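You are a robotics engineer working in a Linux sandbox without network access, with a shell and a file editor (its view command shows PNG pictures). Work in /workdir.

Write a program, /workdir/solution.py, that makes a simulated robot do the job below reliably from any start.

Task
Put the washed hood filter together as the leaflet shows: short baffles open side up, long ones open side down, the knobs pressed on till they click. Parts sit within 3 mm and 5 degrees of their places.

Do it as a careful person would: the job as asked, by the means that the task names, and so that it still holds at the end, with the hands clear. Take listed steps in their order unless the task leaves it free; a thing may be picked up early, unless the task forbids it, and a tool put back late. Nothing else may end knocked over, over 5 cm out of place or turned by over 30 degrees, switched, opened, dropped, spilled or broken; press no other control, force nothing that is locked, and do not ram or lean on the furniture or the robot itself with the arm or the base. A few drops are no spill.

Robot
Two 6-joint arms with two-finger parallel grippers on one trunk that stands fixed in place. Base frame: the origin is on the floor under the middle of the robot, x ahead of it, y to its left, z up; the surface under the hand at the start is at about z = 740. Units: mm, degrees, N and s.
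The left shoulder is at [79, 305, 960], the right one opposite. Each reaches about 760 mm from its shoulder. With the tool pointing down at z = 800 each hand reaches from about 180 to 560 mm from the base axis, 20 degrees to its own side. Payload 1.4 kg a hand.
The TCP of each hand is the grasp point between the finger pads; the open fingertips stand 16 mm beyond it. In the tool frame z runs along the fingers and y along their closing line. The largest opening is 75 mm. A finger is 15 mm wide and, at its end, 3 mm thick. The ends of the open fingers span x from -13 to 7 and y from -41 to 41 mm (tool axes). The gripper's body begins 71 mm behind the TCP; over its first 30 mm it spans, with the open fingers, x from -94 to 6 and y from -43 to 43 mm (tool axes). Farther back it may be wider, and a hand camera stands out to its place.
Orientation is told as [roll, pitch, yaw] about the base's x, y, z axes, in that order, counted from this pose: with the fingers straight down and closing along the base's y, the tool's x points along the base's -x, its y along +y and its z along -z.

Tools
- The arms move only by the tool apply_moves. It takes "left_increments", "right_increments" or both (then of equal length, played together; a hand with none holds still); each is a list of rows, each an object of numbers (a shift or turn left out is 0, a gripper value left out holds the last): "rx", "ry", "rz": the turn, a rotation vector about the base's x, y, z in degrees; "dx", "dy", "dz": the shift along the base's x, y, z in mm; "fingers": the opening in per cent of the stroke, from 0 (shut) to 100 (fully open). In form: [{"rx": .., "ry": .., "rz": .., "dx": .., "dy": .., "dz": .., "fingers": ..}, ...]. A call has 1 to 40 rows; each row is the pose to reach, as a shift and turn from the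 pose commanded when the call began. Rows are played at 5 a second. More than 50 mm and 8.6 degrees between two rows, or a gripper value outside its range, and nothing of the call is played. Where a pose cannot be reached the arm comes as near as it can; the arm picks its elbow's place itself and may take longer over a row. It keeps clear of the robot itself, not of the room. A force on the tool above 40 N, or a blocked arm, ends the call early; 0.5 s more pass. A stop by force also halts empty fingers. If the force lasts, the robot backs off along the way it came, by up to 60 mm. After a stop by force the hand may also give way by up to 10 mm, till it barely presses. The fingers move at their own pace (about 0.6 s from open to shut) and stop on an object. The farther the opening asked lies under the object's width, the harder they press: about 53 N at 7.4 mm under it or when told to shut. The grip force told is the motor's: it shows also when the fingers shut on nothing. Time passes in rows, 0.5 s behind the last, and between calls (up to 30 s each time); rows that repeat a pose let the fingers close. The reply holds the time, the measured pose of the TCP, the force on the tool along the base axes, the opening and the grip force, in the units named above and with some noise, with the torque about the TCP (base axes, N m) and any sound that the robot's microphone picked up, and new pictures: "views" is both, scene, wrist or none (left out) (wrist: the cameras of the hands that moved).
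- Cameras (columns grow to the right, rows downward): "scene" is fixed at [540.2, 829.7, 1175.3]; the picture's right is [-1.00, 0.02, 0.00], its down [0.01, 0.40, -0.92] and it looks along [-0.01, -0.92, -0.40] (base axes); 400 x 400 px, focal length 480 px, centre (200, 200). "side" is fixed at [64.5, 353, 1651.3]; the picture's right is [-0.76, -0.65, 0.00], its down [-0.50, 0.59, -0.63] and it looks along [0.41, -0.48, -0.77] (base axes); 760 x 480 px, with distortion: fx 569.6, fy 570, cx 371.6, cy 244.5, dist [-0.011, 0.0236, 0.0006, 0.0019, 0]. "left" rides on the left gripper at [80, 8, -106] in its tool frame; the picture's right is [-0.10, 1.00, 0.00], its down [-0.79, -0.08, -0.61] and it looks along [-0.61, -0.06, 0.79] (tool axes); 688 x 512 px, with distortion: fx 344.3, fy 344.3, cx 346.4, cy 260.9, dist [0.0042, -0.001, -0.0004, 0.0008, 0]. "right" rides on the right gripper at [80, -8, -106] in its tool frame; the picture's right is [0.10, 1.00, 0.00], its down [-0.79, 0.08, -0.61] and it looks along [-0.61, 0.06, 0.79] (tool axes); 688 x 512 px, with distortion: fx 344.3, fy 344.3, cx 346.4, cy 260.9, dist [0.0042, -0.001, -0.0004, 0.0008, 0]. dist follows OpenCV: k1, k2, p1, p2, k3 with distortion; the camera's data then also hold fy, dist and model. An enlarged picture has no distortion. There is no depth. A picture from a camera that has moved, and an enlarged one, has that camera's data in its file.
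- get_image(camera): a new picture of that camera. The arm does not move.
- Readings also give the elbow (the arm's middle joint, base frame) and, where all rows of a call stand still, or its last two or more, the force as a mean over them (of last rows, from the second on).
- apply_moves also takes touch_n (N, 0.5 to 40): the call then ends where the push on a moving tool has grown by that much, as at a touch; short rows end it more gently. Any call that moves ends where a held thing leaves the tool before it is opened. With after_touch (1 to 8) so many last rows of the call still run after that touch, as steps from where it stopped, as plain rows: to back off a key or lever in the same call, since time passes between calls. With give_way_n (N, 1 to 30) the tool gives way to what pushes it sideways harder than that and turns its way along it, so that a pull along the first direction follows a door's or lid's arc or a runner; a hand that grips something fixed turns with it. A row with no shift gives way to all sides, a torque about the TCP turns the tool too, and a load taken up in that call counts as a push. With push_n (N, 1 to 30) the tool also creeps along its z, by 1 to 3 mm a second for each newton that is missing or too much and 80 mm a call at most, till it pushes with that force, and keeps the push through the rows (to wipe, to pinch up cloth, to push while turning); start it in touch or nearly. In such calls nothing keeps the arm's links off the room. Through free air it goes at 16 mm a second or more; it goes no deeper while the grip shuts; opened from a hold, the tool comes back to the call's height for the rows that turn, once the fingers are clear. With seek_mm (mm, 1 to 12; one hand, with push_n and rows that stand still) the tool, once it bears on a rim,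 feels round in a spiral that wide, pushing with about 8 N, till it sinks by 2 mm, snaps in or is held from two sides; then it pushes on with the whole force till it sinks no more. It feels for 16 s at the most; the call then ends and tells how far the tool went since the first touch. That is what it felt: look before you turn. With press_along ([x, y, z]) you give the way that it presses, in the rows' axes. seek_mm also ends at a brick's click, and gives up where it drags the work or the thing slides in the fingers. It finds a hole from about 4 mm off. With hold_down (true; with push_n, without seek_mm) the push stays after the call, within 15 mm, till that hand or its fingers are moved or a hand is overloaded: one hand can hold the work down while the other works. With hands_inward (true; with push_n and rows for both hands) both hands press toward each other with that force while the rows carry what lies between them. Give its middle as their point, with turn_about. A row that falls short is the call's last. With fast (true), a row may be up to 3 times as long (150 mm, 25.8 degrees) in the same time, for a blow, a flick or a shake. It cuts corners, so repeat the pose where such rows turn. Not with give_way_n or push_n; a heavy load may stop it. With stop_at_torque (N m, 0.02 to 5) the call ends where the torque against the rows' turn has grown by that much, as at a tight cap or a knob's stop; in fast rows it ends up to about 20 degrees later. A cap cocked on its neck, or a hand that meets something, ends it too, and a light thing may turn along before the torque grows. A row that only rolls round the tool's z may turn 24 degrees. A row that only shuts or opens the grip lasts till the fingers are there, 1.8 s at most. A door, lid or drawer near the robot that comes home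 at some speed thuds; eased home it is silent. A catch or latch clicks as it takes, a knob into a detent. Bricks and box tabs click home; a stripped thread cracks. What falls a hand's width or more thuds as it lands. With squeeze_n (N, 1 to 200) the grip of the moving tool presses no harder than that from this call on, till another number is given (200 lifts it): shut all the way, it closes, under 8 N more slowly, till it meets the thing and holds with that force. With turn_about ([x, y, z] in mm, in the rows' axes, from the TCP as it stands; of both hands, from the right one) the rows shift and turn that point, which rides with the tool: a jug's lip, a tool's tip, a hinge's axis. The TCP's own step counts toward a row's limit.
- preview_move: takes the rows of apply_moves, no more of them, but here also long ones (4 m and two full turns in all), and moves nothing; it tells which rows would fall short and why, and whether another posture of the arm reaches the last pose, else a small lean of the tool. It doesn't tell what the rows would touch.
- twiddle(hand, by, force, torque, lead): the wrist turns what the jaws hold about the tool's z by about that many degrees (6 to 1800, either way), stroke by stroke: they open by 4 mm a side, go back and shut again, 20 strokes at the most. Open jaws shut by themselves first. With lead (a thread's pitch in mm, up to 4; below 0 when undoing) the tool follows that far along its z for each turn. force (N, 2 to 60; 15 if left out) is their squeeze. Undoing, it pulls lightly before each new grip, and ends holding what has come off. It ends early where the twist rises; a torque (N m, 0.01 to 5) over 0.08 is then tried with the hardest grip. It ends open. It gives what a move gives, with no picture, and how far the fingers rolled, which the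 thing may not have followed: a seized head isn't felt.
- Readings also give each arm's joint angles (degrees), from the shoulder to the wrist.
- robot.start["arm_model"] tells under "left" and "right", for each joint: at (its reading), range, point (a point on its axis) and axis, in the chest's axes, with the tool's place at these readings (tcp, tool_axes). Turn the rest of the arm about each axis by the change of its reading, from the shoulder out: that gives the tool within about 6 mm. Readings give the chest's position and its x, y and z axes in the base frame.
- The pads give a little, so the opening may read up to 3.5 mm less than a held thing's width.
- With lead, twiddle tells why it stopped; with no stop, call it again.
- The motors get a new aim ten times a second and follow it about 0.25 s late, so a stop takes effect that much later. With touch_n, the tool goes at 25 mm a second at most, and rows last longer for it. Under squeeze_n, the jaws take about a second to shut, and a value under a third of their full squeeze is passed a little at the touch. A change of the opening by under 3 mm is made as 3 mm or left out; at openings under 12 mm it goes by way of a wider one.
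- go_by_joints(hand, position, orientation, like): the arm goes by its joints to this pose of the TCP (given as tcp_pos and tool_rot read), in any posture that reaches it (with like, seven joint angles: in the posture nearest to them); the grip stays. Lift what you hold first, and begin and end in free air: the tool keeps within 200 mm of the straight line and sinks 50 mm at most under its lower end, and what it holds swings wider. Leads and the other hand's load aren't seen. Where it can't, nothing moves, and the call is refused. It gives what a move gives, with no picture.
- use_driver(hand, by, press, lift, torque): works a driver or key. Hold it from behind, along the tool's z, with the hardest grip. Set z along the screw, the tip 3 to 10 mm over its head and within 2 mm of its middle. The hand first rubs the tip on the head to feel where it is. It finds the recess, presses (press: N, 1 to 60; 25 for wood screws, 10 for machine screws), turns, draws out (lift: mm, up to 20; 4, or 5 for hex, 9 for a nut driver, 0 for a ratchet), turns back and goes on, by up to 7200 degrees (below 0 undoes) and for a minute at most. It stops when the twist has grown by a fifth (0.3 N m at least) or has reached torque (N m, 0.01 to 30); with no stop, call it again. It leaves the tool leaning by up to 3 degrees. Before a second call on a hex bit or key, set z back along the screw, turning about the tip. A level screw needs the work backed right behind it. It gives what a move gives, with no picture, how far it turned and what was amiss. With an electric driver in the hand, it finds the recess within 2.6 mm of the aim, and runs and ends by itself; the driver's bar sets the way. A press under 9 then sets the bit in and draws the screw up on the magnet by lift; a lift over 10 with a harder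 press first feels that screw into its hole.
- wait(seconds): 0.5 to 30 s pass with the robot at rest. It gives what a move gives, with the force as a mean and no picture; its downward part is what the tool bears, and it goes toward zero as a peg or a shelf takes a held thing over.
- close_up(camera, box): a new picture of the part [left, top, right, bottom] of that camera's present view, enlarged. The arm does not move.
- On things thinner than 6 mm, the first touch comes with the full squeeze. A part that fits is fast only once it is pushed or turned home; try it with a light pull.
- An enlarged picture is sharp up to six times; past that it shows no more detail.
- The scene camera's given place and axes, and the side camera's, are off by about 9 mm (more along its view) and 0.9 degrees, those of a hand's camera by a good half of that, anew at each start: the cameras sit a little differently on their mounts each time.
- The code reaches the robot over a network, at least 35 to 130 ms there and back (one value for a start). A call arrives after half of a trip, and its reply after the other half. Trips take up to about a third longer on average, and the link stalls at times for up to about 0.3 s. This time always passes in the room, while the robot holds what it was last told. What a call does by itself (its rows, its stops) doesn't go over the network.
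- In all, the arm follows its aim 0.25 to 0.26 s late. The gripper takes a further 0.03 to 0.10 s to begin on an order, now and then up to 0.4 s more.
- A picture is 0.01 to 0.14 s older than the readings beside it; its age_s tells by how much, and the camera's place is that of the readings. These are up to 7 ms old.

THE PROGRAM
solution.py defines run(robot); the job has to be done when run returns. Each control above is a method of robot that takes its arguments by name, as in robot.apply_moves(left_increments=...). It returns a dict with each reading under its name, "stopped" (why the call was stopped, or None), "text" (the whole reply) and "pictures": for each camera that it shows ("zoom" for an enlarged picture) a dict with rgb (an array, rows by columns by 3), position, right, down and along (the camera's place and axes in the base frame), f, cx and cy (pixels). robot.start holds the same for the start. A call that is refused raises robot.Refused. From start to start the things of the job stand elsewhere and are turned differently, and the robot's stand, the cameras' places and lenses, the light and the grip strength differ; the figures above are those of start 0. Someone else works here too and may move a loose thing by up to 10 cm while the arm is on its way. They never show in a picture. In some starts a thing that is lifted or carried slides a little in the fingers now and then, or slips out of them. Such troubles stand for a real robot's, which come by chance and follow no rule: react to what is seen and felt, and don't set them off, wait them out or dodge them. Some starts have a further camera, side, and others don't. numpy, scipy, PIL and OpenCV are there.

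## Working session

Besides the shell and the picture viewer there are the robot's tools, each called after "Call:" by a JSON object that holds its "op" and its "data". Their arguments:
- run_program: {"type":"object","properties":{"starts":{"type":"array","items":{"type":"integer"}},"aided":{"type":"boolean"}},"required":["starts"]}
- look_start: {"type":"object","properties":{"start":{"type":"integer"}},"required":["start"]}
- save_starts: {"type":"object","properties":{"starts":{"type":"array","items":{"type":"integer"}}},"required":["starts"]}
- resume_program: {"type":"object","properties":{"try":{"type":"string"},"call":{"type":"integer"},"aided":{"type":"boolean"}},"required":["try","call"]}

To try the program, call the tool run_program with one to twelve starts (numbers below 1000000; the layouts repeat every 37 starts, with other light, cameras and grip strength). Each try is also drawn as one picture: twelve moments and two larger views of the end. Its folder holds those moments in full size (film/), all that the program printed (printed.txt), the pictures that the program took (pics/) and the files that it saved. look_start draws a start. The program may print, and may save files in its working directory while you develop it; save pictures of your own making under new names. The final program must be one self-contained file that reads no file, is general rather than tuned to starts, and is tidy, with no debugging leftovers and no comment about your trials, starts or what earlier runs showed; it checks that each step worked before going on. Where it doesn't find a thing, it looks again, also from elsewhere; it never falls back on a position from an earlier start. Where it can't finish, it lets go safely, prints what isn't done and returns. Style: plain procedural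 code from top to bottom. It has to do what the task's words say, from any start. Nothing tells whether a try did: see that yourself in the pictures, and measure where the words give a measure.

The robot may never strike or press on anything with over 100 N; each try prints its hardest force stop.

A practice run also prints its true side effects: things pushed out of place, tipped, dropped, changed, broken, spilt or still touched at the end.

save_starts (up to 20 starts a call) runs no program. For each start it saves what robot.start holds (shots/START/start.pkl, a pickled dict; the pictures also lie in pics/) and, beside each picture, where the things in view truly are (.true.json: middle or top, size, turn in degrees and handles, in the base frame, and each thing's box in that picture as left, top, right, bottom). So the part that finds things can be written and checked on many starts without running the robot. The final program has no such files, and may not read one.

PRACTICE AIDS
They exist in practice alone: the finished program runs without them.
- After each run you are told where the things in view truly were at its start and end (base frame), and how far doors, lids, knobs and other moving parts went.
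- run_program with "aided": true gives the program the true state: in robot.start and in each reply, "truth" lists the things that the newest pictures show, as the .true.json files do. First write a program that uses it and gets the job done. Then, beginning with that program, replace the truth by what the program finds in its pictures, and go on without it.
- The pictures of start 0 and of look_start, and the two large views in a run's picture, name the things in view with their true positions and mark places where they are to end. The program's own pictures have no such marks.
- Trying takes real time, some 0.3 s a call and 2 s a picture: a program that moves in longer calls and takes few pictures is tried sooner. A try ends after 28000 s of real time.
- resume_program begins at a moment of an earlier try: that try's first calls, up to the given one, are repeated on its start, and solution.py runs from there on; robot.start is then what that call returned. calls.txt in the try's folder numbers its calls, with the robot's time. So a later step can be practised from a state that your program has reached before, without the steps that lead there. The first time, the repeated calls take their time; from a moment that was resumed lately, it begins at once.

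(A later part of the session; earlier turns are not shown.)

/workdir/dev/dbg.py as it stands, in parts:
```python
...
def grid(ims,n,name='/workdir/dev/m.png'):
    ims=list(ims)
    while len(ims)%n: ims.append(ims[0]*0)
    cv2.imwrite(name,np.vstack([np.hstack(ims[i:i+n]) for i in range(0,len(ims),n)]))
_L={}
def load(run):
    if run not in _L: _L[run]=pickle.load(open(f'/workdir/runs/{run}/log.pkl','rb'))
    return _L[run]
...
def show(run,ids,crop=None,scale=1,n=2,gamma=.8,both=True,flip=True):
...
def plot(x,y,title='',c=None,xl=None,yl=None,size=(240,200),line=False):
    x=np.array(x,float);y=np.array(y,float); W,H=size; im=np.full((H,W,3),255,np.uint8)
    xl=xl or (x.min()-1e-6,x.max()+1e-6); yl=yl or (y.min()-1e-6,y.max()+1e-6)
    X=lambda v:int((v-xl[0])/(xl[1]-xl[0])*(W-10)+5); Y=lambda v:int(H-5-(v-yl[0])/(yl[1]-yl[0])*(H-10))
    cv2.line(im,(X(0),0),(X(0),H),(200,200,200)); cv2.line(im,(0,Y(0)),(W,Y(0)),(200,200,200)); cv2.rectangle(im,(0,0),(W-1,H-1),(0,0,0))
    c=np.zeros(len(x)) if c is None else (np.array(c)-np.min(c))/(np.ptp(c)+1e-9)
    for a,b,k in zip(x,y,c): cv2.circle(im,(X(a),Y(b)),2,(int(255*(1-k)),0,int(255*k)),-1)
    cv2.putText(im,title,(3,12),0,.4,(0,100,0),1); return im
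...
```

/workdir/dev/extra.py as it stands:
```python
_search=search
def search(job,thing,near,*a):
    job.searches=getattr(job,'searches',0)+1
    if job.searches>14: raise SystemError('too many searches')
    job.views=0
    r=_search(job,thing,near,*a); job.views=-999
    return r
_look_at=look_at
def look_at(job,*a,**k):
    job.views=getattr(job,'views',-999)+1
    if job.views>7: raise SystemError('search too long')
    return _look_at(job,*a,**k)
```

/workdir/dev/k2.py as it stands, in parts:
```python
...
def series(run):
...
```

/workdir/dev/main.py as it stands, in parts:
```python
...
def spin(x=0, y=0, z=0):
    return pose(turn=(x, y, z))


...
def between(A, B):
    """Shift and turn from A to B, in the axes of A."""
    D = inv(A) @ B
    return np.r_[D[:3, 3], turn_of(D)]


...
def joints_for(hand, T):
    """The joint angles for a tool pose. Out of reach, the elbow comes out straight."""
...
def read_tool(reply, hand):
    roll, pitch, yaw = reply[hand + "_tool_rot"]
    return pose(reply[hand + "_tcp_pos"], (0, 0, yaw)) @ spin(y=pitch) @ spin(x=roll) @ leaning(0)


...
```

View /workdir/dev/m.png

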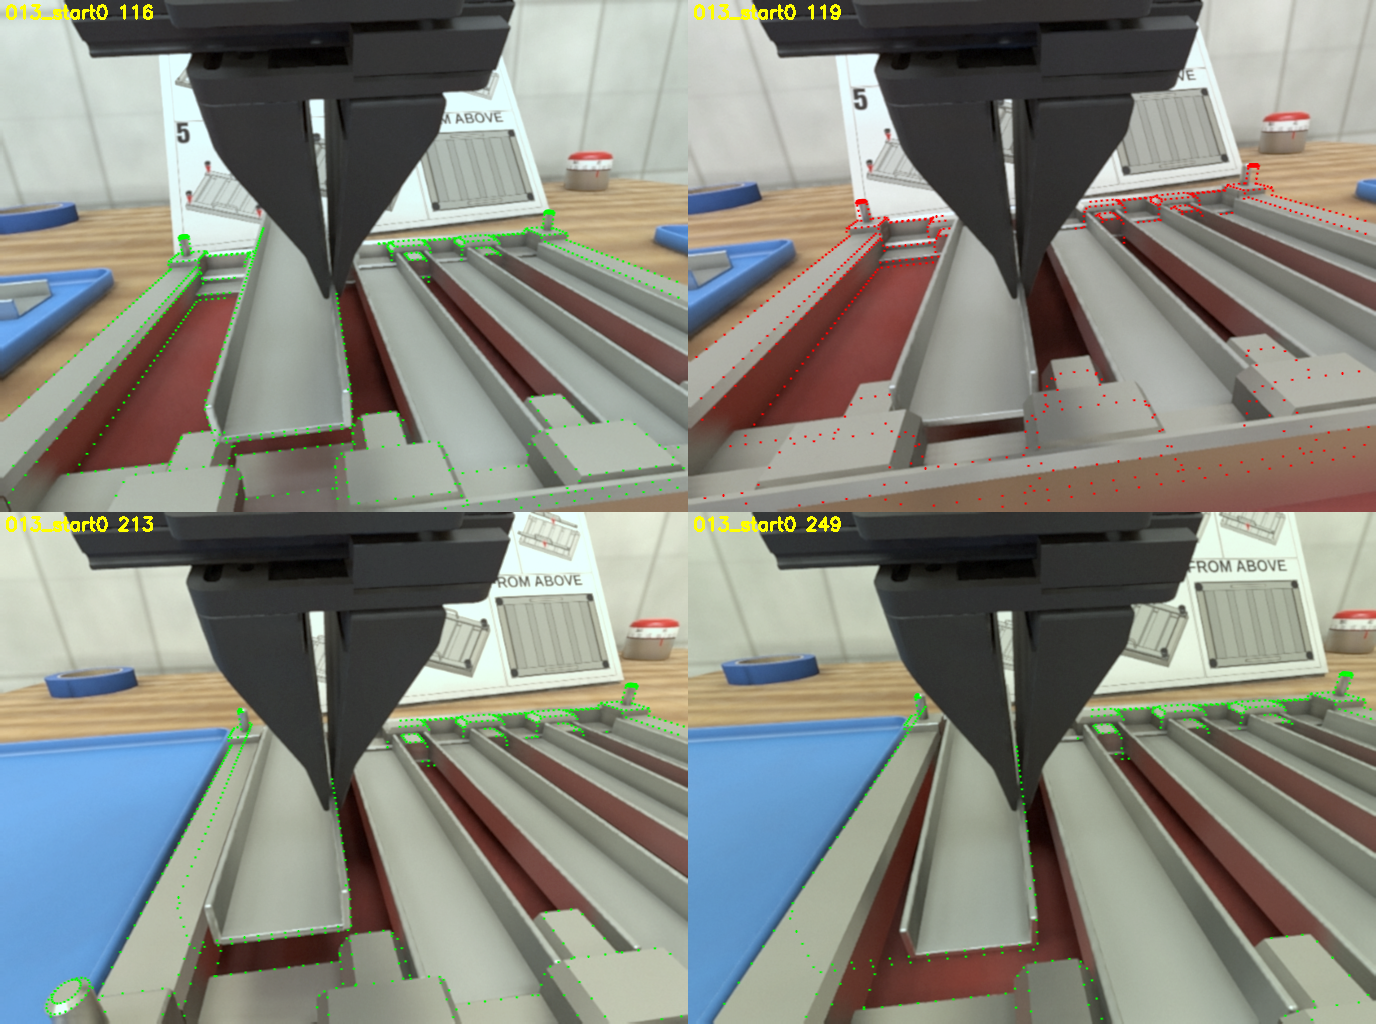

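```bash
cd /workdir/dev; cat > k4.py <<'E'
from dbg import *
import dbg,sys,k2
ims=[]
for run in sys.argv[1:]:
    S=k2.series(run); L=load(run)
    for s in(1,-1):
        X=S[S[:,1]==s]; X0=X[X[:,2]==0]; X0=X0[X0[:,17]>-45]
        print(run,s,len(X0),'/',len(X),'segs',X[:,2].max(),'p5',np.percentile(X0[:,3:9],5,axis=0),'p95',np.percentile(X0[:,3:9],95,axis=0))
        if len(ims)<12: ims+=[plot(X0[:,0],X0[:,3+j],f'j{j+1}',size=(300,160),yl=(-4,4)) for j in (1,2,3)]
    R={}
    for t in L['tracks']:
        if t['score']>0: R.setdefault((t['kind'],'own' if t['held']==t['hand'] else 'other' if t['held'] else '-'),[]).append(t['score'])
    print('   ',[round(float(a.clarity),2) for a in L['job'].arms.values()],' '.join(f"{k[0]}/{k[1]}:{np.percentile(v,10):.2f},{np.median(v):.2f}" for k,v in sorted(R.items())))
    dbg._L.clear()
grid(ims,3)
E
python k4.py 013_start8 013_start9 013_start7 011_start4 013_start0 2>&1 | cut -c1-330
```

```text
013_start8 1 100 / 206 segs 1.0 p5 [-0.23 -0.53 -0.76 -0.84 -0.23 -0.35] p95 [0.24 0.94 0.87 0.52 0.4  0.36]
013_start8 -1 92 / 187 segs 1.0 p5 [-0.24 -0.59 -1.65 -0.65 -0.29 -0.49] p95 [0.33 1.65 1.18 5.78 0.56 0.21]
    [0.64, 0.68] bar/-:0.55,0.62 bar/other:0.50,0.52 bar/own:0.41,0.46 frame/-:0.52,0.56 knob/-:0.69,0.72 knob/own:0.56,0.59 long/-:0.62,0.75 long/own:0.53,0.61 short/-:0.66,0.71 short/own:0.68,0.69
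013_start9 1 121 / 306 segs 3.0 p5 [-0.3  -0.54 -0.97 -0.67 -0.4  -0.33] p95 [0.31 0.96 0.95 2.31 0.58 0.35]
013_start9 -1 112 / 119 segs 0.0 p5 [-0.38 -0.6  -1.95 -0.99 -0.4  -0.66] p95 [0.33 1.17 1.22 4.57 0.74 0.13]
    [0.78, 0.73] bar/-:0.70,0.73 bar/other:0.67,0.68 bar/own:0.58,0.71 frame/-:0.60,0.68 knob/-:0.77,0.81 knob/own:0.70,0.71 long/-:0.72,0.81 long/own:0.65,0.71 short/-:0.75,0.80 short/own:0.77,0.80
013_start7 1 440 / 440 segs 0.0 p5 [-0.19 -0.55 -0.87 -0.83 -0.42 -0.24] p95 [0.26 2.47 1.06 2.04 0.84 0.4 ]
013_start7 -1 98 / 98 segs 0.0 p5 [-0.28 -0.96 -0.42 -1.14 -0.57 -0.43] p95 [0.15 0.62 1.06 0.97 0.42 0.32]
    [0.79, 0.67] bar/-:0.68,0.71 bar/other:0.66,0.68 bar/own:0.63,0.69 frame/-:0.58,0.66 knob/-:0.46,0.74 knob/own:0.69,0.79 long/-:0.70,0.79 long/own:0.59,0.68 short/-:0.76,0.82 short/own:0.78,0.81
011_start4 1 95 / 100 segs 3.0 p5 [-0.15 -0.6  -0.92 -1.11 -0.4  -0.31] p95 [0.27 0.75 0.58 0.57 0.43 0.34]
011_start4 -1 122 / 160 segs 5.0 p5 [-0.34 -0.76 -0.53 -1.02 -0.62 -0.41] p95 [0.28 0.62 0.72 0.36 0.32 0.36]
    [0.66, 0.66] bar/-:0.58,0.66 bar/other:0.44,0.57 bar/own:0.62,0.68 frame/-:0.53,0.59 knob/-:0.56,0.64 knob/own:0.60,0.63 long/-:0.63,0.72 long/own:0.62,0.68 short/-:0.53,0.60 short/own:0.56,0.59
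013_start0 1 32 / 161 segs 4.0 p5 [-0.26 -0.32 -0.61 -0.56 -0.43 -0.43] p95 [0.12 0.71 0.33 0.63 0.5  0.34]
013_start0 -1 142 / 321 segs 1.0 p5 [-0.27 -1.18 -0.56 -1.66 -0.5  -0.59] p95 [0.31 1.13 2.18 4.38 0.71 0.29]
    [0.67, 0.79] bar/-:0.40,0.61 bar/other:0.27,0.33 bar/own:0.47,0.52 frame/-:0.58,0.64 knob/-:0.73,0.80 long/-:0.73,0.83 long/own:0.68,0.71 short/-:0.68,0.76 short/own:0.43,0.68
```

View /workdir/dev/m.png

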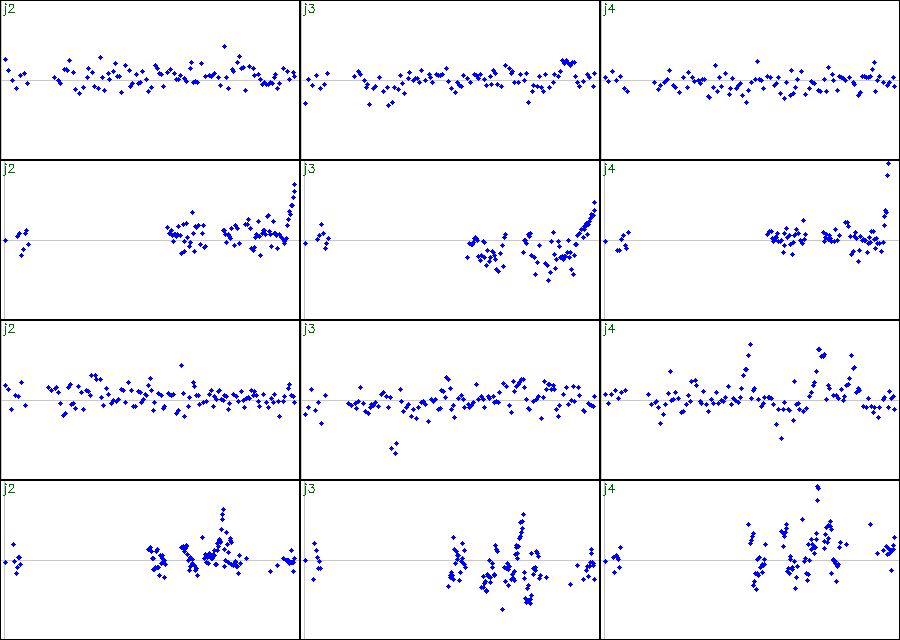

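```bash
cd /workdir; grep -h "out of reach" runs/013_start{8,9,7,0,1,5,14}/trace.txt runs/011_start{4,5}/trace.txt | cut -c1-230 | sed 's/hand out of reach, approached as far as the arm can//' | head -20; cd dev; cat > k5.py <<'E'
from dbg import *
import dbg,sys
for run in sys.argv[1:]:
    L=load(run); r0=L['calls'][0][2]; cmd={h:m.read_tool(r0,h) for h in m.HANDS}; show={h:0 for h in m.HANDS}
    for n,(name,kw,r) in enumerate(L['calls']):
        if name!='apply_moves': continue
        for h in m.HANDS:
            rows=kw.get(h+'_increments')
            if not rows: continue
            w=rows[-1]; T=cmd[h].copy(); T[:3,:3]=m.spin(w.get('rx',0),w.get('ry',0),w.get('rz',0))[:3,:3]@T[:3,:3]; T[:3,3]+=[w.get(k,0) for k in('dx','dy','dz')]
            if r['stopped'] or 'push_n' in kw: T=m.read_tool(r,h)
            cmd[h]=T
            if 'out of reach' in r['text']: show[h]=4; print(run,n,len(rows),'rows; q',m.joints_for(h,m.read_tool(r,h)).round(0),m.joints_for(h,T).round(0))
            if show[h]: show[h]-=1; print('    ',n,m.between(m.read_tool(r,h),T).round(1))
    dbg._L.clear()
E
python k5.py 013_start8 013_start9 | head -50
```

```text
 181    TEXT left : row 1 (row 1: the arm can't take that pose from this posture; short by 11.0 mm and 2.0 degrees)
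 185    TEXT left : row 3 (row 3: the arm can't take that pose from this posture; short by 19.0 mm and 4.0 degrees)
 122    TEXT left : row 3 (row 3: the arm can't take that pose from this posture; short by 11.0 mm and 2.0 degrees)
 310    TEXT left : row 1 (row 1: the arm can't take that pose from this posture; short by 0.0 mm and 5.0 degrees)
013_start9 181 18 rows; q [  7.  86. -76.  76.  -4.  12.] [ 11. 103. -76.  66.   1.  15.]
     181 [ 58.5  47.3 139.2  -2.9   7.5  -1.2]
     182 [0. 0. 0. 0. 0. 0.]
     184 [28.  14.4 77.3  0.2  3.2 -0.2]
013_start9 185 19 rows; q [  6.  82. -70.  73.  -2.  11.] [  6.  82. -70.  73.  -2.  11.]
     185 [0. 0. 0. 0. 0. 0.]
     186 [24.1 17.8 70.2 -0.2  2.5 -0.3]
     187 [31.8 -2.5 25.   1.2  6.9 -0.6]
     188 [ 35.3 -13.7  34.1   4.3   9.   -1.5]
```

```bash
cd /workdir; ls; wc -l src/*.py dev/*.py; cat dev/mk.sh dev/build.sh
```

```text
dev
pics
runs
shots
solution.py
src
start0
   270 src/a_geometry.py
   409 src/b_vision.py
   312 src/c_motion.py
   312 src/d_job.py
    43 dev/ba.py
    38 dev/ba0.py
    46 dev/base.py
    32 dev/bl.py
    21 dev/bl2.py
    52 dev/dbg.py
    10 dev/dim.py
   126 dev/e1.py
    33 dev/e2.py
     6 dev/ed.py
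    32 dev/exp_press.py
    31 dev/exp_seek.py
    12 dev/extra.py
    11 dev/extra_search.py
    23 dev/fing.py
    35 dev/fm.py
    13 dev/fr.py
     6 dev/fr2.py
    20 dev/fric.py
    22 dev/fric2.py
    21 dev/fric3.py
    23 dev/held.py
    12 dev/k1.py
    31 dev/k2.py
    18 dev/k3.py
    15 dev/k4.py
    15 dev/k5.py
    32 dev/ke.py
    58 dev/kin.py
    19 dev/lag.py
    14 dev/lag2.py
    29 dev/lag3.py
    13 dev/lag4.py
    11 dev/lag5.py
    13 dev/lay.py
  1303 dev/main.py
   999 dev/old_main.py
    39 dev/pm.py
    17 dev/pm2.py
    17 dev/prof.py
     9 dev/pv.py
     8 dev/rows.py
    12 dev/summ.py
    23 dev/t1.py
    26 dev/t2.py
    29 dev/t3.py
    22 dev/t4.py
    14 dev/t5.py
    15 dev/t6.py
    16 dev/t7.py
    22 dev/tr.py
   124 dev/vis.py
    68 dev/wrap.py
  5002 total
#!/bin/bash
# dev solution.py = main + wrapper
/workdir/dev/build.sh
{ cat /workdir/dev/main.py; cat <<'X'

_run = run
class _Mod:
    def __getattr__(s, k):
        try: return globals()[k]
        except KeyError: raise AttributeError(k)
    def __setattr__(s, k, v): globals()[k] = v
def run(robot):
    import sys; sys.path.insert(0, '/workdir/dev'); import wrap
    wrap.go(_Mod(), robot, _run)
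X
cat /workdir/dev/extra.py 2>/dev/null; } > /workdir/solution.py
#!/bin/bash
cd /workdir/src; cat a_*.py b_*.py c_*.py d_*.py > /workdir/dev/main.py 2>/dev/null
```

```bash
cd /workdir; cat src/a_geometry.py src/c_motion.py
```

```text
"""Puts the hood filter together: short baffles, long baffles, clamp bars, knobs.

The hand cameras fit edge models of the frame and the parts. A Kalman filter turns these fits into
the poses of the things and into a correction of each arm's readings. Parts that one arm cannot
carry all the way are set down where the other arm reaches them. Units: mm, degrees, N.
"""
from types import SimpleNamespace as Record

import cv2
import numpy as np
from numpy.linalg import inv, norm
from scipy.spatial import ConvexHull

HANDS = ("left", "right")
SIDE = {"left": 1, "right": -1}
OTHER = {"left": "right", "right": "left"}
REST_Z = 744.0      # things on the trays and on the mat stand at this height
PITCH = 52.06       # from one baffle to the next
STUD_X, STUD_Y = 88.7, 132.2


# ---------------------------------------------------------------- poses

def pose(shift=(0, 0, 0), turn=(0, 0, 0)):
    T = np.eye(4)
    T[:3, :3] = cv2.Rodrigues(np.radians(np.asarray(turn, float)))[0]
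    T[:3, 3] = shift
    return T


def spin(x=0, y=0, z=0):
    return pose(turn=(x, y, z))


def twist(d):
    return pose(d[:3], d[3:])


def turn_of(R):
    return np.degrees(cv2.Rodrigues(np.ascontiguousarray(R[:3, :3]))[0].ravel())


def between(A, B):
    """Shift and turn from A to B, in the axes of A."""
    D = inv(A) @ B
    return np.r_[D[:3, 3], turn_of(D)]


def apply(T, points):
    return np.asarray(points, float) @ T[:3, :3].T + T[:3, 3]


def raised(T, height):
    return pose((0, 0, height)) @ T


def heading(T):
    return np.degrees(np.arctan2(T[1, 0], T[0, 0]))


def leaning(lean):
    """The tool pointing down, its fingers leaning toward +x and closing along y."""
    return spin(y=180 - lean)


# ---------------------------------------------------------------- shapes

def solid(points):
    """A convex body: its corners, its face planes, and its edges with the two face normals."""
    hull = ConvexHull(points)
    eq = hull.equations
    edges = [np.r_[hull.points[np.delete(corners, k)].ravel(), eq[i, :3], eq[j, :3]]
             for i, corners in enumerate(hull.simplices) for k, j in enumerate(hull.neighbors[i])
             if j > i and eq[i, :3] @ eq[j, :3] < 0.99999]
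    planes = eq[np.unique(np.round(eq, 4) + 0.0, axis=0, return_index=True)[1]]
    return Record(points=hull.points[hull.vertices], planes=planes, edges=np.array(edges))


def block(*layers):
    return solid([(x, y, z) for x0, x1, y0, y1, z in layers for x in (x0, x1) for y in (y0, y1)])


def box(x0, x1, y0, y1, z0, z1):
    return block((x0, x1, y0, y1, z0), (x0, x1, y0, y1, z1))


def circle(radius, z):
    a = np.arange(24) * np.pi / 12
    return np.c_[radius * np.cos(a), radius * np.sin(a), np.full(24, z)]


def lathe(T, *rings):
    return solid(apply(T, np.vstack([circle(radius, z) for radius, z in rings])))


def hole(x, radius, z):
    """The edges round the top of a hole."""
    a = circle(radius, z) + (x, 0, 0)
    b = np.roll(a, 1, axis=0)
    return np.c_[a, b, np.tile((0, 0, 1), (24, 1)), ((x, 0, z) - (a + b) / 2) / radius]


def depth_in(solids, points):
    """How deep each point lies in the nearest body; below zero outside."""
    return np.max([-(points @ s.planes[:, :3].T + s.planes[:, 3]).max(1) for s in solids], axis=0)


def shape(solids, step, more_edges=(), shows=lambda points: True):
    """Bodies together with points spread along their outer edges."""
    edges = np.vstack([s.edges for s in solids] + list(more_edges))
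    length = norm(edges[:, 3:6] - edges[:, :3], axis=1)
    count = np.ceil(length / step).astype(int)
    part = np.concatenate([(np.arange(n) + 0.5) / n for n in count])[:, None]
    edges, length, count = (np.repeat(a, count, axis=0) for a in (edges, length, count))
    run, n1, n2 = edges[:, 3:6] - edges[:, :3], edges[:, 6:9], edges[:, 9:]
    points = edges[:, :3] + part * run
    keep = (depth_in(solids, points + 0.2 * n1 - 0.1 * n2) < 0) & (depth_in(solids, points + 0.2 * n2 - 0.1 * n1) < 0)
    keep &= shows(points)
    corners = np.vstack([s.points for s in solids])
    return Record(solids=solids, points=points[keep], along=(run / length[:, None])[keep], n1=n1[keep], n2=n2[keep],
                  weight=np.minimum(1, length / count / (0.7 * step))[keep], corners=corners, high=corners.max(0))


def frame_shape():
    solids = []
    for s in (-1, 1):
        rail = (-79.4, 79.4, s * 121.8, s * 142)
        wall = (s * 97.3, s * 100.5, -122.1, 122.1)
        solids += [block((*rail, 0), (*rail, 14.8), (-79.4, 79.4, s * 123.7, s * 140.3, 18.3)),
                   block((*wall, 0), (*wall, 16), (s * 98, s * 99.8, -122.1, 122.1, 19.2)),
                   box(s * 64.1, s * 98, -122.1, 122.1, 0, 3.5),
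                   box(s * 81.3, s * 98, -122.1, 122.1, 1, 7.2)]
        for t in (-1, 1):
            solids += [box(s * 79.4, s * 100.5, t * 122.1, t * 142, 0, 22.7),
                       lathe(pose((s * STUD_X, t * STUD_Y, 0)), (2.95, 20), (2.95, 37), (1.95, 38))]
        for y in PITCH * np.arange(-1.5, 2):
            tooth = (s * 66.1, s * 81.1, y - 8.2, y + 8.2)
            seat = (s * 81.7, s * 97.5, y - 14.3, y + 14.3)
            solids += [block((*tooth, 1), (*tooth, 11.1), (s * 66.1, s * 81.1, y - 5.4, y + 5.4, 16)),
                       block((*seat, 2), (*seat, 17.1), (s * 82.7, s * 96, y - 11.9, y + 11.9, 21))]
    return shape(solids, 4)


def channel(half, web):
    """A baffle of this half length, its flat side beginning at the height web. A thin wall shows one edge."""
    solids = [box(-half, half, s * 15.5, s * 16.85, 0, 12.85) for s in (-1, 1)]
    solids.append(box(-half, half, -15.5, 15.5, web, web + 1.4))
    return shape(solids, 3, shows=lambda points: np.abs(np.abs(points[:, 1]) - 15.5) > 0.01)


def bar_shape():
    solids = [box(-141, 141, -8.85, 8.85, 0, 5.5),
              lathe(pose((0, 0, 33.5), (0, 90, 0)), (2.8, -41), (2.8, 41))]
    solids += [lathe(pose((x, 0, 0)), (2.8, 4), (2.8, 29.5)) for x in (-45, 45)]
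    return shape(solids, 3, [hole(x, 4, 5.5) for x in (-STUD_Y, STUD_Y)])


def finger_solids(width):
    """The outer ends of the fingers, in the tool's axes."""
    corners = [(6, 0, 16), (-6.5, 0, 16), (6, 1.9, 16), (-6.5, 1.9, 16),
               (6.5, 1.8, -40), (6.5, 15.4, -40), (-54.8, 1.8, -40), (-54.8, 1.9, -40)]
    return [solid([(x, s * (width / 2 + y), z) for x, y, z in corners]) for s in (-1, 1)]


def hand_solids(width):
    """A generous outline of the gripper, in the tool's axes."""
    corners = [(7, 0, 16), (-8, 0, 16), (7, 3, 16), (-8, 3, 16),
               (7, 0, -71), (7, 28, -71), (-94, 0, -71), (-94, 10, -71)]
    fingers = [solid([(x, s * (width / 2 + y), z) for x, y, z in corners]) for s in (-1, 1)]
    return fingers + [box(-94, 8, -55, 55, -105, -60), box(-80, -8, -36, 36, -240, -100)]


# Loose parts have their origin in the middle of their foot and their length along x.
SHAPES = {
    "frame": frame_shape(),
    "short": channel(80, 0),
    "long": channel(95.5, 11.45),
    "bar": bar_shape(),
    "knob": shape([lathe(pose(), (8.75, 0), (8.75, 10.7)),
                   lathe(pose(), (8.75, 9.7), (11, 12), (11, 17.8), (5, 19.8))], 2),
}

# Where the parts belong, in the frame's axes and in the order of the leaflet.
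PLACES = {
    "short": [pose((0, k * PITCH, 3.5)) for k in range(-2, 3)],
    "long": [pose((0, (k + 0.5) * PITCH, 9.6)) for k in range(-2, 2)],
    "bar": [pose((s * STUD_X, 0, 22.7), (0, 0, 90)) for s in (-1, 1)],
    "knob": [pose((s * STUD_X, t * STUD_Y, 28.2)) for s in (-1, 1) for t in (-1, 1)],
}

# The turns by which a fallen part comes to lie on its side or its back.
TIPPED = {
    "frame": [],
    "short": [spin(x=roll) for roll in (-90, 90, 180)],
    "long": [spin(x=roll) for roll in (-90, 90, 180)],
    "bar": [spin(x=roll) for roll in (-102, 102)],
    "knob": [spin(z=yaw) @ spin(y=79) for yaw in range(0, 360, 30)] + [spin(y=180)],
}


def lying(kind, turn):
    """The pose of a part that is turned like this and rests on the origin."""
    corners = apply(turn, SHAPES[kind].corners)
    return pose((*-(corners.min(0) + corners.max(0))[:2] / 2, -corners[:, 2].min())) @ turn


# ---------------------------------------------------------------- the arms

LINKS = np.array([(0, 0, 0), (20, 0, 0), (0, 0, 264), (245, 0, 60), (74, 0, 0), (0, 0, 0)], float)
AXES = np.array([(0, 0, 1), (0, 1, 0), (0, 1, 0), (0, 1, 0), (0, 0, 1), (1, 0, 0)], float)
FLANGE = pose((166.4, 0, -44), (0, 90, 0))
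FOREARM, FOREARM_BEND = np.hypot(245, 60), np.degrees(np.arctan2(245, 60))
LOWEST = np.array([-140, -88, 16 - FOREARM_BEND, -88, -88, -118])
HIGHEST = np.array([140, 118, 85, 88, 88, 118])
MASSES = [(1.4, (0, 0, 132)), (1.0, (122, 0, 30)), (0.45, (37, 0, 0)), (0.4, (35, 0, 0)), (0.8, (70, 0, 0))]
FRICTION = np.array([0.1, 0.38, 0.15, 0.1, 0.17, 0.16])   # a joint trails its command by this much
STIFFNESS = np.radians([80, 80, 80, 40, 10, 10])          # N m for each degree that it trails


def shoulder(hand):
    return np.array([60, 300 * SIDE[hand], 960.0])


def links(hand, q):
    frames = [pose(shoulder(hand))]
    for link, axis, angle in zip(LINKS, AXES, q):
        frames.append(frames[-1] @ pose(link, axis * angle))
    return frames[1:]


def forward(hand, q):
    return links(hand, q)[-1] @ FLANGE


def joints_for(hand, T):
    """The joint angles for a tool pose. Out of reach, the elbow comes out straight."""
    wrist = T @ inv(FLANGE)
    x, y, z = wrist[:3, 3] - shoulder(hand)
    base = np.arctan2(y, x)
    R = spin(z=-np.degrees(base)) @ wrist
    pitch = np.arctan2(-R[2, 0], R[0, 0])
    out, up = np.hypot(x, y) - 20 - 74 * np.cos(pitch), z + 74 * np.sin(pitch)
    bend = np.arccos(np.clip((out ** 2 + up ** 2 - 264 ** 2 - FOREARM ** 2) / (528 * FOREARM), -1, 1))
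    upper = np.arctan2(out, up) - np.arctan2(FOREARM * np.sin(bend), 264 + FOREARM * np.cos(bend))
    elbow = bend - np.radians(FOREARM_BEND)
    return np.degrees([base, upper, elbow, pitch - upper - elbow,
                       np.arcsin(np.clip(R[1, 0], -1, 1)), np.arctan2(-R[1, 2], R[1, 1])])


def gravity_torques(hand, q):
    frames = links(hand, q)
    torques, mass, moment = np.zeros(6), 0, np.zeros(3)
    for j in range(5, 0, -1):
        kg, centre = MASSES[j - 1]
        mass, moment = mass + kg, moment + kg * apply(frames[j], centre)
        arm, axis = moment - mass * frames[j][:3, 3], frames[j][:3, :3] @ AXES[j]
        torques[j] = 0.0098 * (axis[1] * arm[0] - axis[0] * arm[1])
    return torques


def yielding(hand, q, force):
    """How far the soft joints give way while the tool exerts this force."""
    tip = forward(hand, q)[:3, 3]
    torques = [np.cross(tip - T[:3, 3], force) @ T[:3, :3] @ axis for T, axis in zip(links(hand, q), AXES)]
    return np.array(torques) / 1000 / STIFFNESS


def read_tool(reply, hand):
    roll, pitch, yaw = reply[hand + "_tool_rot"]
    return pose(reply[hand + "_tcp_pos"], (0, 0, yaw)) @ spin(y=pitch) @ spin(x=roll) @ leaning(0)


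# ---------------------------------------------------------------- moving

BODY = hand_solids(75)[2:] + [solid(apply(pose((86, 0, -114), (0, -37, 0)), box(-14, 14, -22, 22, -14, 14).points))]
BODY_POINTS = np.vstack([s.points for s in BODY])
BALLS = np.array([(0, 0, -15, 45), (-45, 0, -80, 65), (-44, 0, -160, 55), (-44, 0, -230, 50), (80, 0, -110, 40)])
TIP_POINTS = np.array([(x, y, 16) for x in (-6.5, 6.5) for y in (-20, 20)])


def row_for(start, T, opening):
    names = ("dx", "dy", "dz", "rx", "ry", "rz")
    row = dict(zip(names, map(float, np.r_[T[:3, 3] - start[:3, 3], turn_of(T @ inv(start))])))
    return row if opening is None else dict(row, fingers=opening / 0.75)


def send(job, hand, rows, **options):
    job.reply = listen(job, job.robot.apply_moves(**{hand + "_increments": rows}, **options))
    return job.reply["stopped"] is None


def move(job, hand, poses, opening=None, force=None):
    """Goes through these true poses, leading each joint by its friction. False if it was stopped.

    In touch with something, the command lies so far beyond the poses that the tool exerts the given force.
    """
    arm = job.arms[hand]
    path = [joints(job, hand) if force is None else arm.command]
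    for T in poses:
        q = aim(job, hand, T)
        q = np.clip(q if force is None else q + yielding(hand, q, force), LOWEST, HIGHEST)
        way = [forward(hand, p) for p in np.linspace(path[-1], q, 5)]
        steps = np.array([between(A, B) for A, B in zip(way, way[1:])])
        count = 4 * max(norm(steps[:, :3], axis=1).max() / 32, norm(steps[:, 3:], axis=1).max() / 5.8)
        path += list(np.linspace(path[-1], q, int(count) + 2)[1:])
    for first in range(1, len(path), 40):
        start, slack, rows = forward(hand, path[first - 1]), arm.slack, []
        for before, q in zip(path[first - 1:], path[first:first + 40]):
            arm.slack = np.clip(arm.slack + 4 * (q - before), -FRICTION, FRICTION)
            rows.append(row_for(start, forward(hand, q + arm.slack - slack), opening))
        if not send(job, hand, rows):
            arm.command = joints(job, hand)
            return False
    arm.command = path[-1]
    return True


def bear_down(job, hand, newtons):
    """Presses straight down where the tool is; with no newtons, takes all pressure off."""
    move(job, hand, [tool(job, hand)], force=(0, 0, -newtons))


def straight(A, B, step=10):
    d = between(A, B)
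    count = int(norm(d[:3]) / step) + 1
    return [A @ twist(d * (i + 1) / count) for i in range(count)]


def settle(job, hand, T, tolerance, tries=4):
    """Moves straight to T and corrects until the readings agree. False if it was stopped."""
    for _ in range(tries):
        off = between(T, tool(job, hand))
        size = norm(off * (1, 1, 1, 1.5, 1.5, 1.5))
        if size < tolerance:
            break
        if not move(job, hand, straight(tool(job, hand), T @ twist(off * min(0.4, 0.7 / size)))):
            return False
    return True


def set_fingers(job, hand, opening):
    send(job, hand, [{"fingers": opening / 0.75}] * 2)


def held_by(job, hand):
    return next((thing for thing in known(job) if thing.holder == hand), None)


def drawn_back(T, distance):
    return T @ pose((0, 0, -distance))


def at_safe_height(job, hand, T):
    """T, raised until the hand and its load pass over the frame and all that stands on it."""
    thing, points = held_by(job, hand), [BODY_POINTS, TIP_POINTS]
    if thing:
        points.append(apply(thing.pose, thing.form.corners))
    safe = REST_Z + 60 + 22 * any(other.kind == "bar" and other.holder == "frame" for other in job.things)
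    return raised(T, max(0, safe - apply(T, np.vstack(points))[:, 2].min()))


def travel(job, hand, T, opening=None):
    """Goes up, over everything on the table, and down to T."""
    start = tool(job, hand)
    over = [at_safe_height(job, hand, P) for P in (start, T)]
    way = [at_safe_height(job, hand, tool(job, hand, q)) for q in np.linspace(*(aim(job, hand, P) for P in over), 5)]
    return move(job, hand, straight(start, over[0], 25) + way + straight(over[1], T, 20), opening)


def park(job, hand):
    T = pose((300, 380 * SIDE[hand], 930)) @ leaning(10)
    if norm(between(tool(job, hand), T)) > 90:
        travel(job, hand, T)


# ---------------------------------------------------------------- choosing poses

def strain(job, hand, T):
    """How near a pose takes an arm to the ends of its joints; infinite beyond them."""
    q = joints_for(hand, T)
    if (np.minimum(q - LOWEST, HIGHEST - q) < (-6, -6, -17, -6, -6, -6)).any():
        return np.inf
    q = aim(job, hand, T)
    margin = np.minimum(q - LOWEST, HIGHEST - q)
    return np.sum((12 / margin) ** 2) if margin.min() > 2.5 else np.inf


def obstacles(job, but, T):
    """Points on the other things near T."""
    points = np.vstack([apply(where(job, thing), thing.form.points) for thing in known(job) if thing is not but])
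    distance = norm(points - T[:3, 3], axis=1)
    return np.vstack([points[:1], points[::2][distance[::2] < 90], points[::5][distance[::5] < 260]])


def crowding(T, points, fingers):
    """A price for how close the gripper at T comes to the table and to these points."""
    local = apply(inv(T), points)
    room = min(apply(T, BODY_POINTS)[:, 2].min() - REST_Z - 6, -depth_in(BODY, local).max())
    return (np.inf if room < 3 else (6 / room) ** 2) + 6 * np.clip(depth_in(fingers, local).max() + 1, 0, 5)


def gap(A, B):
    """About how far apart two grippers are."""
    a, b = apply(A, BALLS[:, :3]), apply(B, BALLS[:, :3])
    return (norm(a[:, None] - b, axis=2) - BALLS[:, 3] - BALLS[:, 3:]).min()


def view_pose(job, hand, point, distance, facing=0.3):
    """A pose from which the hand's camera sees the point clear of the fingers and of the other hand.

    The hand faces straight ahead (0), away from its shoulder (1), or in between.
    """
    x, y, _ = point - shoulder(hand)
    options, other = [], tool(job, OTHER[hand])
    for lean in range(-20, 45, 5):
        for more in (0, 40, 80, 130):
            for share in (facing, 1):
                T = spin(z=share * np.degrees(np.arctan2(y, x))) @ leaning(lean)
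                T[:3, 3] = point - apply(T @ job.arms[hand].mount, (distance + more) * np.array([0, -0.29, 0.96]))
                T = at_safe_height(job, hand, T)
                price = min(strain(job, hand, T), 99 - lean) + (lean + 20) / 30 + more / 20 + 3 * share
                options.append((price + max(0, 45 - gap(T, other)), T))
    return min(options, key=lambda option: option[0])[1]


PICK_GAP = {"short": 20.5, "long": 17, "bar": 22, "knob": 20}   # how much wider than a part the fingers come down
FREE_GAP = {"short": 11.5, "long": 8, "bar": 14, "knob": 14}    # and how much wider they open to let go


def tip_depth(lean):
    """How far the fingers' lowest corner lies under the TCP."""
    return 16 * np.cos(np.radians(lean)) + 6.5 * np.abs(np.sin(np.radians(lean)))


def pinch(price, width, point, roll, lean, depth):
    """A grasp, in a part's axes, whose fingertips reach this deep beyond the point."""
    return Record(price=price, width=width, pose=drawn_back(pose(point, (roll, 0, 0)) @ leaning(lean), 16 - depth))


def grasps(kind):
    """The ways to hold a part that lies the right way up."""
    if kind == "knob":
        return [pinch(0.03 * abs(lean - 20), 22, (0, 0, 14), 0, lean, 9) for lean in (10, 20, 30, 38, 44, 49, 54)]
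    if kind == "bar":
        return [pinch((roll / 50) ** 2 + abs(lean - 10) / 25 + abs(x) / 15, 5.6, (x, 0, 33.5), roll, lean, 9)
                for roll in (-60, -52, -42, -28, 0, 28, 42, 52, 60) for lean in (-20, -5, 10, 25) for x in (-20, 0, 20)]
    sides = [(1.4, -16.2), (1.4, 16.2)] if kind == "short" else [(33.7, 0)]
    return [pinch(abs(lean - 15) / 30 + abs(x + 25) / 30, width,
                  (x - 11 * np.sin(np.radians(lean)), y, 4 + tip_depth(lean)), 0, lean, 16)
            for lean in (0, 10, 20, 28, 35, 40) for x in (0, -25, -40, -50) for width, y in sides]


def righting_grasps(kind):
    """The ways to hold a part that lies on its side or its back."""
    if kind == "knob":
        return [pinch(1 - depth / 6, 21, (0, 0, 12), 0, lean, depth) for lean in range(-165, 181, 15) for depth in (3, 6)]
    if kind == "bar":
        sides = [(5.5, 0, 2.75, roll, 2) for roll in (-90, 90)]
    else:
        sides = [(12.85, 0, 6.4, roll, 0) for roll in (-90, 90)]
        sides += [(33.7, 0, 7, 180, 0)] if kind == "short" else [(1.4, y, 7, 180, 0) for y in (-16.2, 16.2)]
    return [pinch(abs(lean) / 30, width, (0, y, z), roll, lean, depth)
            for width, y, z, roll, depth in sides for lean in (-15, 0, 15, 30)]


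def likenesses(kind):
    """The turns that leave a part looking the same."""
    return [spin(z=angle) for angle in range(0, 360, 15 if kind == "knob" else 180)]


def reaches(job, hand, thing, T, options, spare):
    """For each grasp: the price of holding the part at T, and the best way round for it."""
    points, result = obstacles(job, thing, T), []
    floor = min(REST_Z, apply(T, thing.form.corners)[:, 2].min()) + 1
    swept = {width: [solid(np.vstack([a.points, b.points])) for a, b in zip(finger_solids(width), finger_solids(width + spare))]
             for width in {grasp.width for grasp in options}}
    for grasp in options:
        best, fingers = (np.inf, T), swept[grasp.width]
        tips = np.vstack([finger.points for finger in fingers])
        for turned in (T @ S for S in likenesses(thing.kind)):
            hold = turned @ grasp.pose
            price = strain(job, hand, hold) if apply(hold, tips)[:, 2].min() > floor else np.inf
            if price < best[0]:
                price = max(price, strain(job, hand, raised(hold, 45))) + crowding(hold, points, fingers)
                best = min(best, (price, turned), key=lambda option: option[0])
        result.append(best)
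    return result


def carry_plan(hand, start, options, picks, drops, extra=0):
    """The cheapest grasp with which a hand takes a part at start and sets it down. Extra is paid on top."""
    prices = [grasp.price + pick[0] + drop[0] for grasp, pick, drop in zip(options, picks, drops)]
    i = int(np.argmin(prices))
    return Record(price=prices[i] + extra, hand=hand, width=options[i].width, final=False,
                  grasp=inv(start) @ picks[i][1] @ options[i].pose, goal=drops[i][1] @ inv(picks[i][1]) @ start)


def rests(job, thing, place):
    """Free spots where one hand can leave a part for the other."""
    if thing.kind in ("short", "long"):
        spots = [job.frame.pose @ P for P in PLACES[thing.kind] if P is not place and abs(P[1, 3]) < 90]
        others = [other for other in known(job) if other.kind == thing.kind]
    else:
        spots = [bar.home @ pose((x, 0, 0)) for bar in job.things if bar.kind == "bar"
                 for x in ((-60, 0, 60) if thing.kind == "knob" else (0,))]
        others = [other for other in known(job) if other is not job.frame]
    return [T for T in spots if not any(covers(job, other, T[:3, 3]) for other in others if other is not thing)]


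def route(job, thing, start, place):
    """The first leg of the cheapest way from start to the place, priced as a whole."""
    options, narrow = grasps(thing.kind), FREE_GAP[thing.kind]
    picks = {hand: reaches(job, hand, thing, start, options, PICK_GAP[thing.kind] - 4) for hand in HANDS}
    drops = {hand: reaches(job, hand, thing, job.frame.pose @ place, options, narrow) for hand in HANDS}
    plans = [carry_plan(hand, start, options, picks[hand], drops[hand]) for hand in HANDS]
    for plan in plans:
        plan.final = True
    if min(plan.price for plan in plans) > 5:
        for rest in rests(job, thing, place):
            stops = {hand: reaches(job, hand, thing, rest, options, narrow) for hand in HANDS}
            onward = min(carry_plan(hand, rest, options, stops[hand], drops[hand]).price for hand in HANDS)
            plans += [carry_plan(hand, start, options, picks[hand], stops[hand], 2 + onward) for hand in HANDS]
    return min(plans, key=lambda plan: plan.price)


def righting_plan(job, thing):
    """The cheapest way to set a tipped part down so that it falls upright, or else onto its side."""
    kind, start = thing.kind, where(job, thing)
    options = righting_grasps(kind)
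    if kind == "knob":
        turns = [(0, pose())] + [(6, turn) for turn in TIPPED[kind][:-1:2]] * (start[2, 2] < -0.7)
    else:
        rolls = (100, 115) if start[2, 2] < -0.7 else (15, 30, 45)
        turns = [(roll / 20, spin(x=side * roll)) for roll in rolls for side in (-1, 1)]
    middle = apply(start, thing.form.corners).mean(0)
    spots = [(3, pose((*middle[:2], REST_Z), (0, 0, heading(start))))] * (not covers(job, job.frame, middle, 30))
    spots += [(0, other.home) for other in job.things if other.kind == kind
              and not any(covers(job, t, other.home[:3, 3]) for t in known(job) if t is not thing)]
    plans = []
    for hand in HANDS:
        picks = reaches(job, hand, thing, start, options, FREE_GAP[kind])
        usable = [i for i, pick in enumerate(picks) if pick[0] < np.inf] or [0]
        held, picks = [options[i] for i in usable], [picks[i] for i in usable]
        for price, T in spots:
            for more, turn in turns:
                drops = reaches(job, hand, thing, raised(T, 1) @ lying(kind, turn), held, FREE_GAP[kind] / 2)
                plans.append(carry_plan(hand, start, held, picks, drops, price + more))
    return min(plans, key=lambda plan: plan.price)


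def hook_plan(job, thing, start, wall, opening):
    """The cheapest way to reach with the tips of the open fingers behind a wall that lies across start."""
    points, hooks = obstacles(job, thing, start), []
    for hand in HANDS:
        for lean in (20, 30, 36, 42, 46):
            T = start @ pose((wall + 6 + 8 * np.tan(np.radians(lean)), 0, 5)) @ leaning(lean) @ pose((-6.5, 0, -16))
            hooks.append(Record(price=strain(job, hand, T) + crowding(T, points, finger_solids(opening)) + lean / 40,
                                hand=hand, grasp=inv(where(job, thing)) @ T, opening=opening))
    return min(hooks, key=lambda hook: hook.price)


def drag_plan(job, thing, place):
    """The cheapest way to draw a far baffle nearer and bring it to the place from there."""
    start = max((thing.pose @ spin(z=90) @ S for S in likenesses(thing.kind)), key=lambda T: T[0, 0])
    plan = hook_plan(job, thing, start, -15.5 if thing.kind == "short" else 17, 72)
    pulls = [-distance * np.r_[start[:2, 0], 0] for distance in (40, 70, 100, 130)]
    prices = [route(job, thing, pose(pull) @ thing.pose, place).price + norm(pull) / 60 for pull in pulls]
    plan.price, plan.pull = min(plan.price, 50) + min(prices) + 2, pulls[int(np.argmin(prices))]
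    return plan


def frame_drag_plan(job):
    """How to draw the frame a little nearer, by its teeth, where the arms do not reach every stud."""
    def hardest(T):
        return max(min(strain(job, hand, T @ place @ S @ grasp.pose) for hand in HANDS
                       for S in likenesses("knob") for grasp in grasps("knob")[:-1]) for place in PLACES["knob"])

    start = max((job.frame.pose @ S for S in likenesses("frame")), key=lambda T: T[0, 0])
    plan = hook_plan(job, job.frame, start, -66.1, PITCH - 3)
    pulls = [-distance * start[:3, 0] for distance in (0, 20, 30, 40)]
    plan.pull = min(pulls, key=lambda pull: min(hardest(pose(pull) @ start), 100 - norm(pull)) + norm(pull) / 5)
    return plan
```

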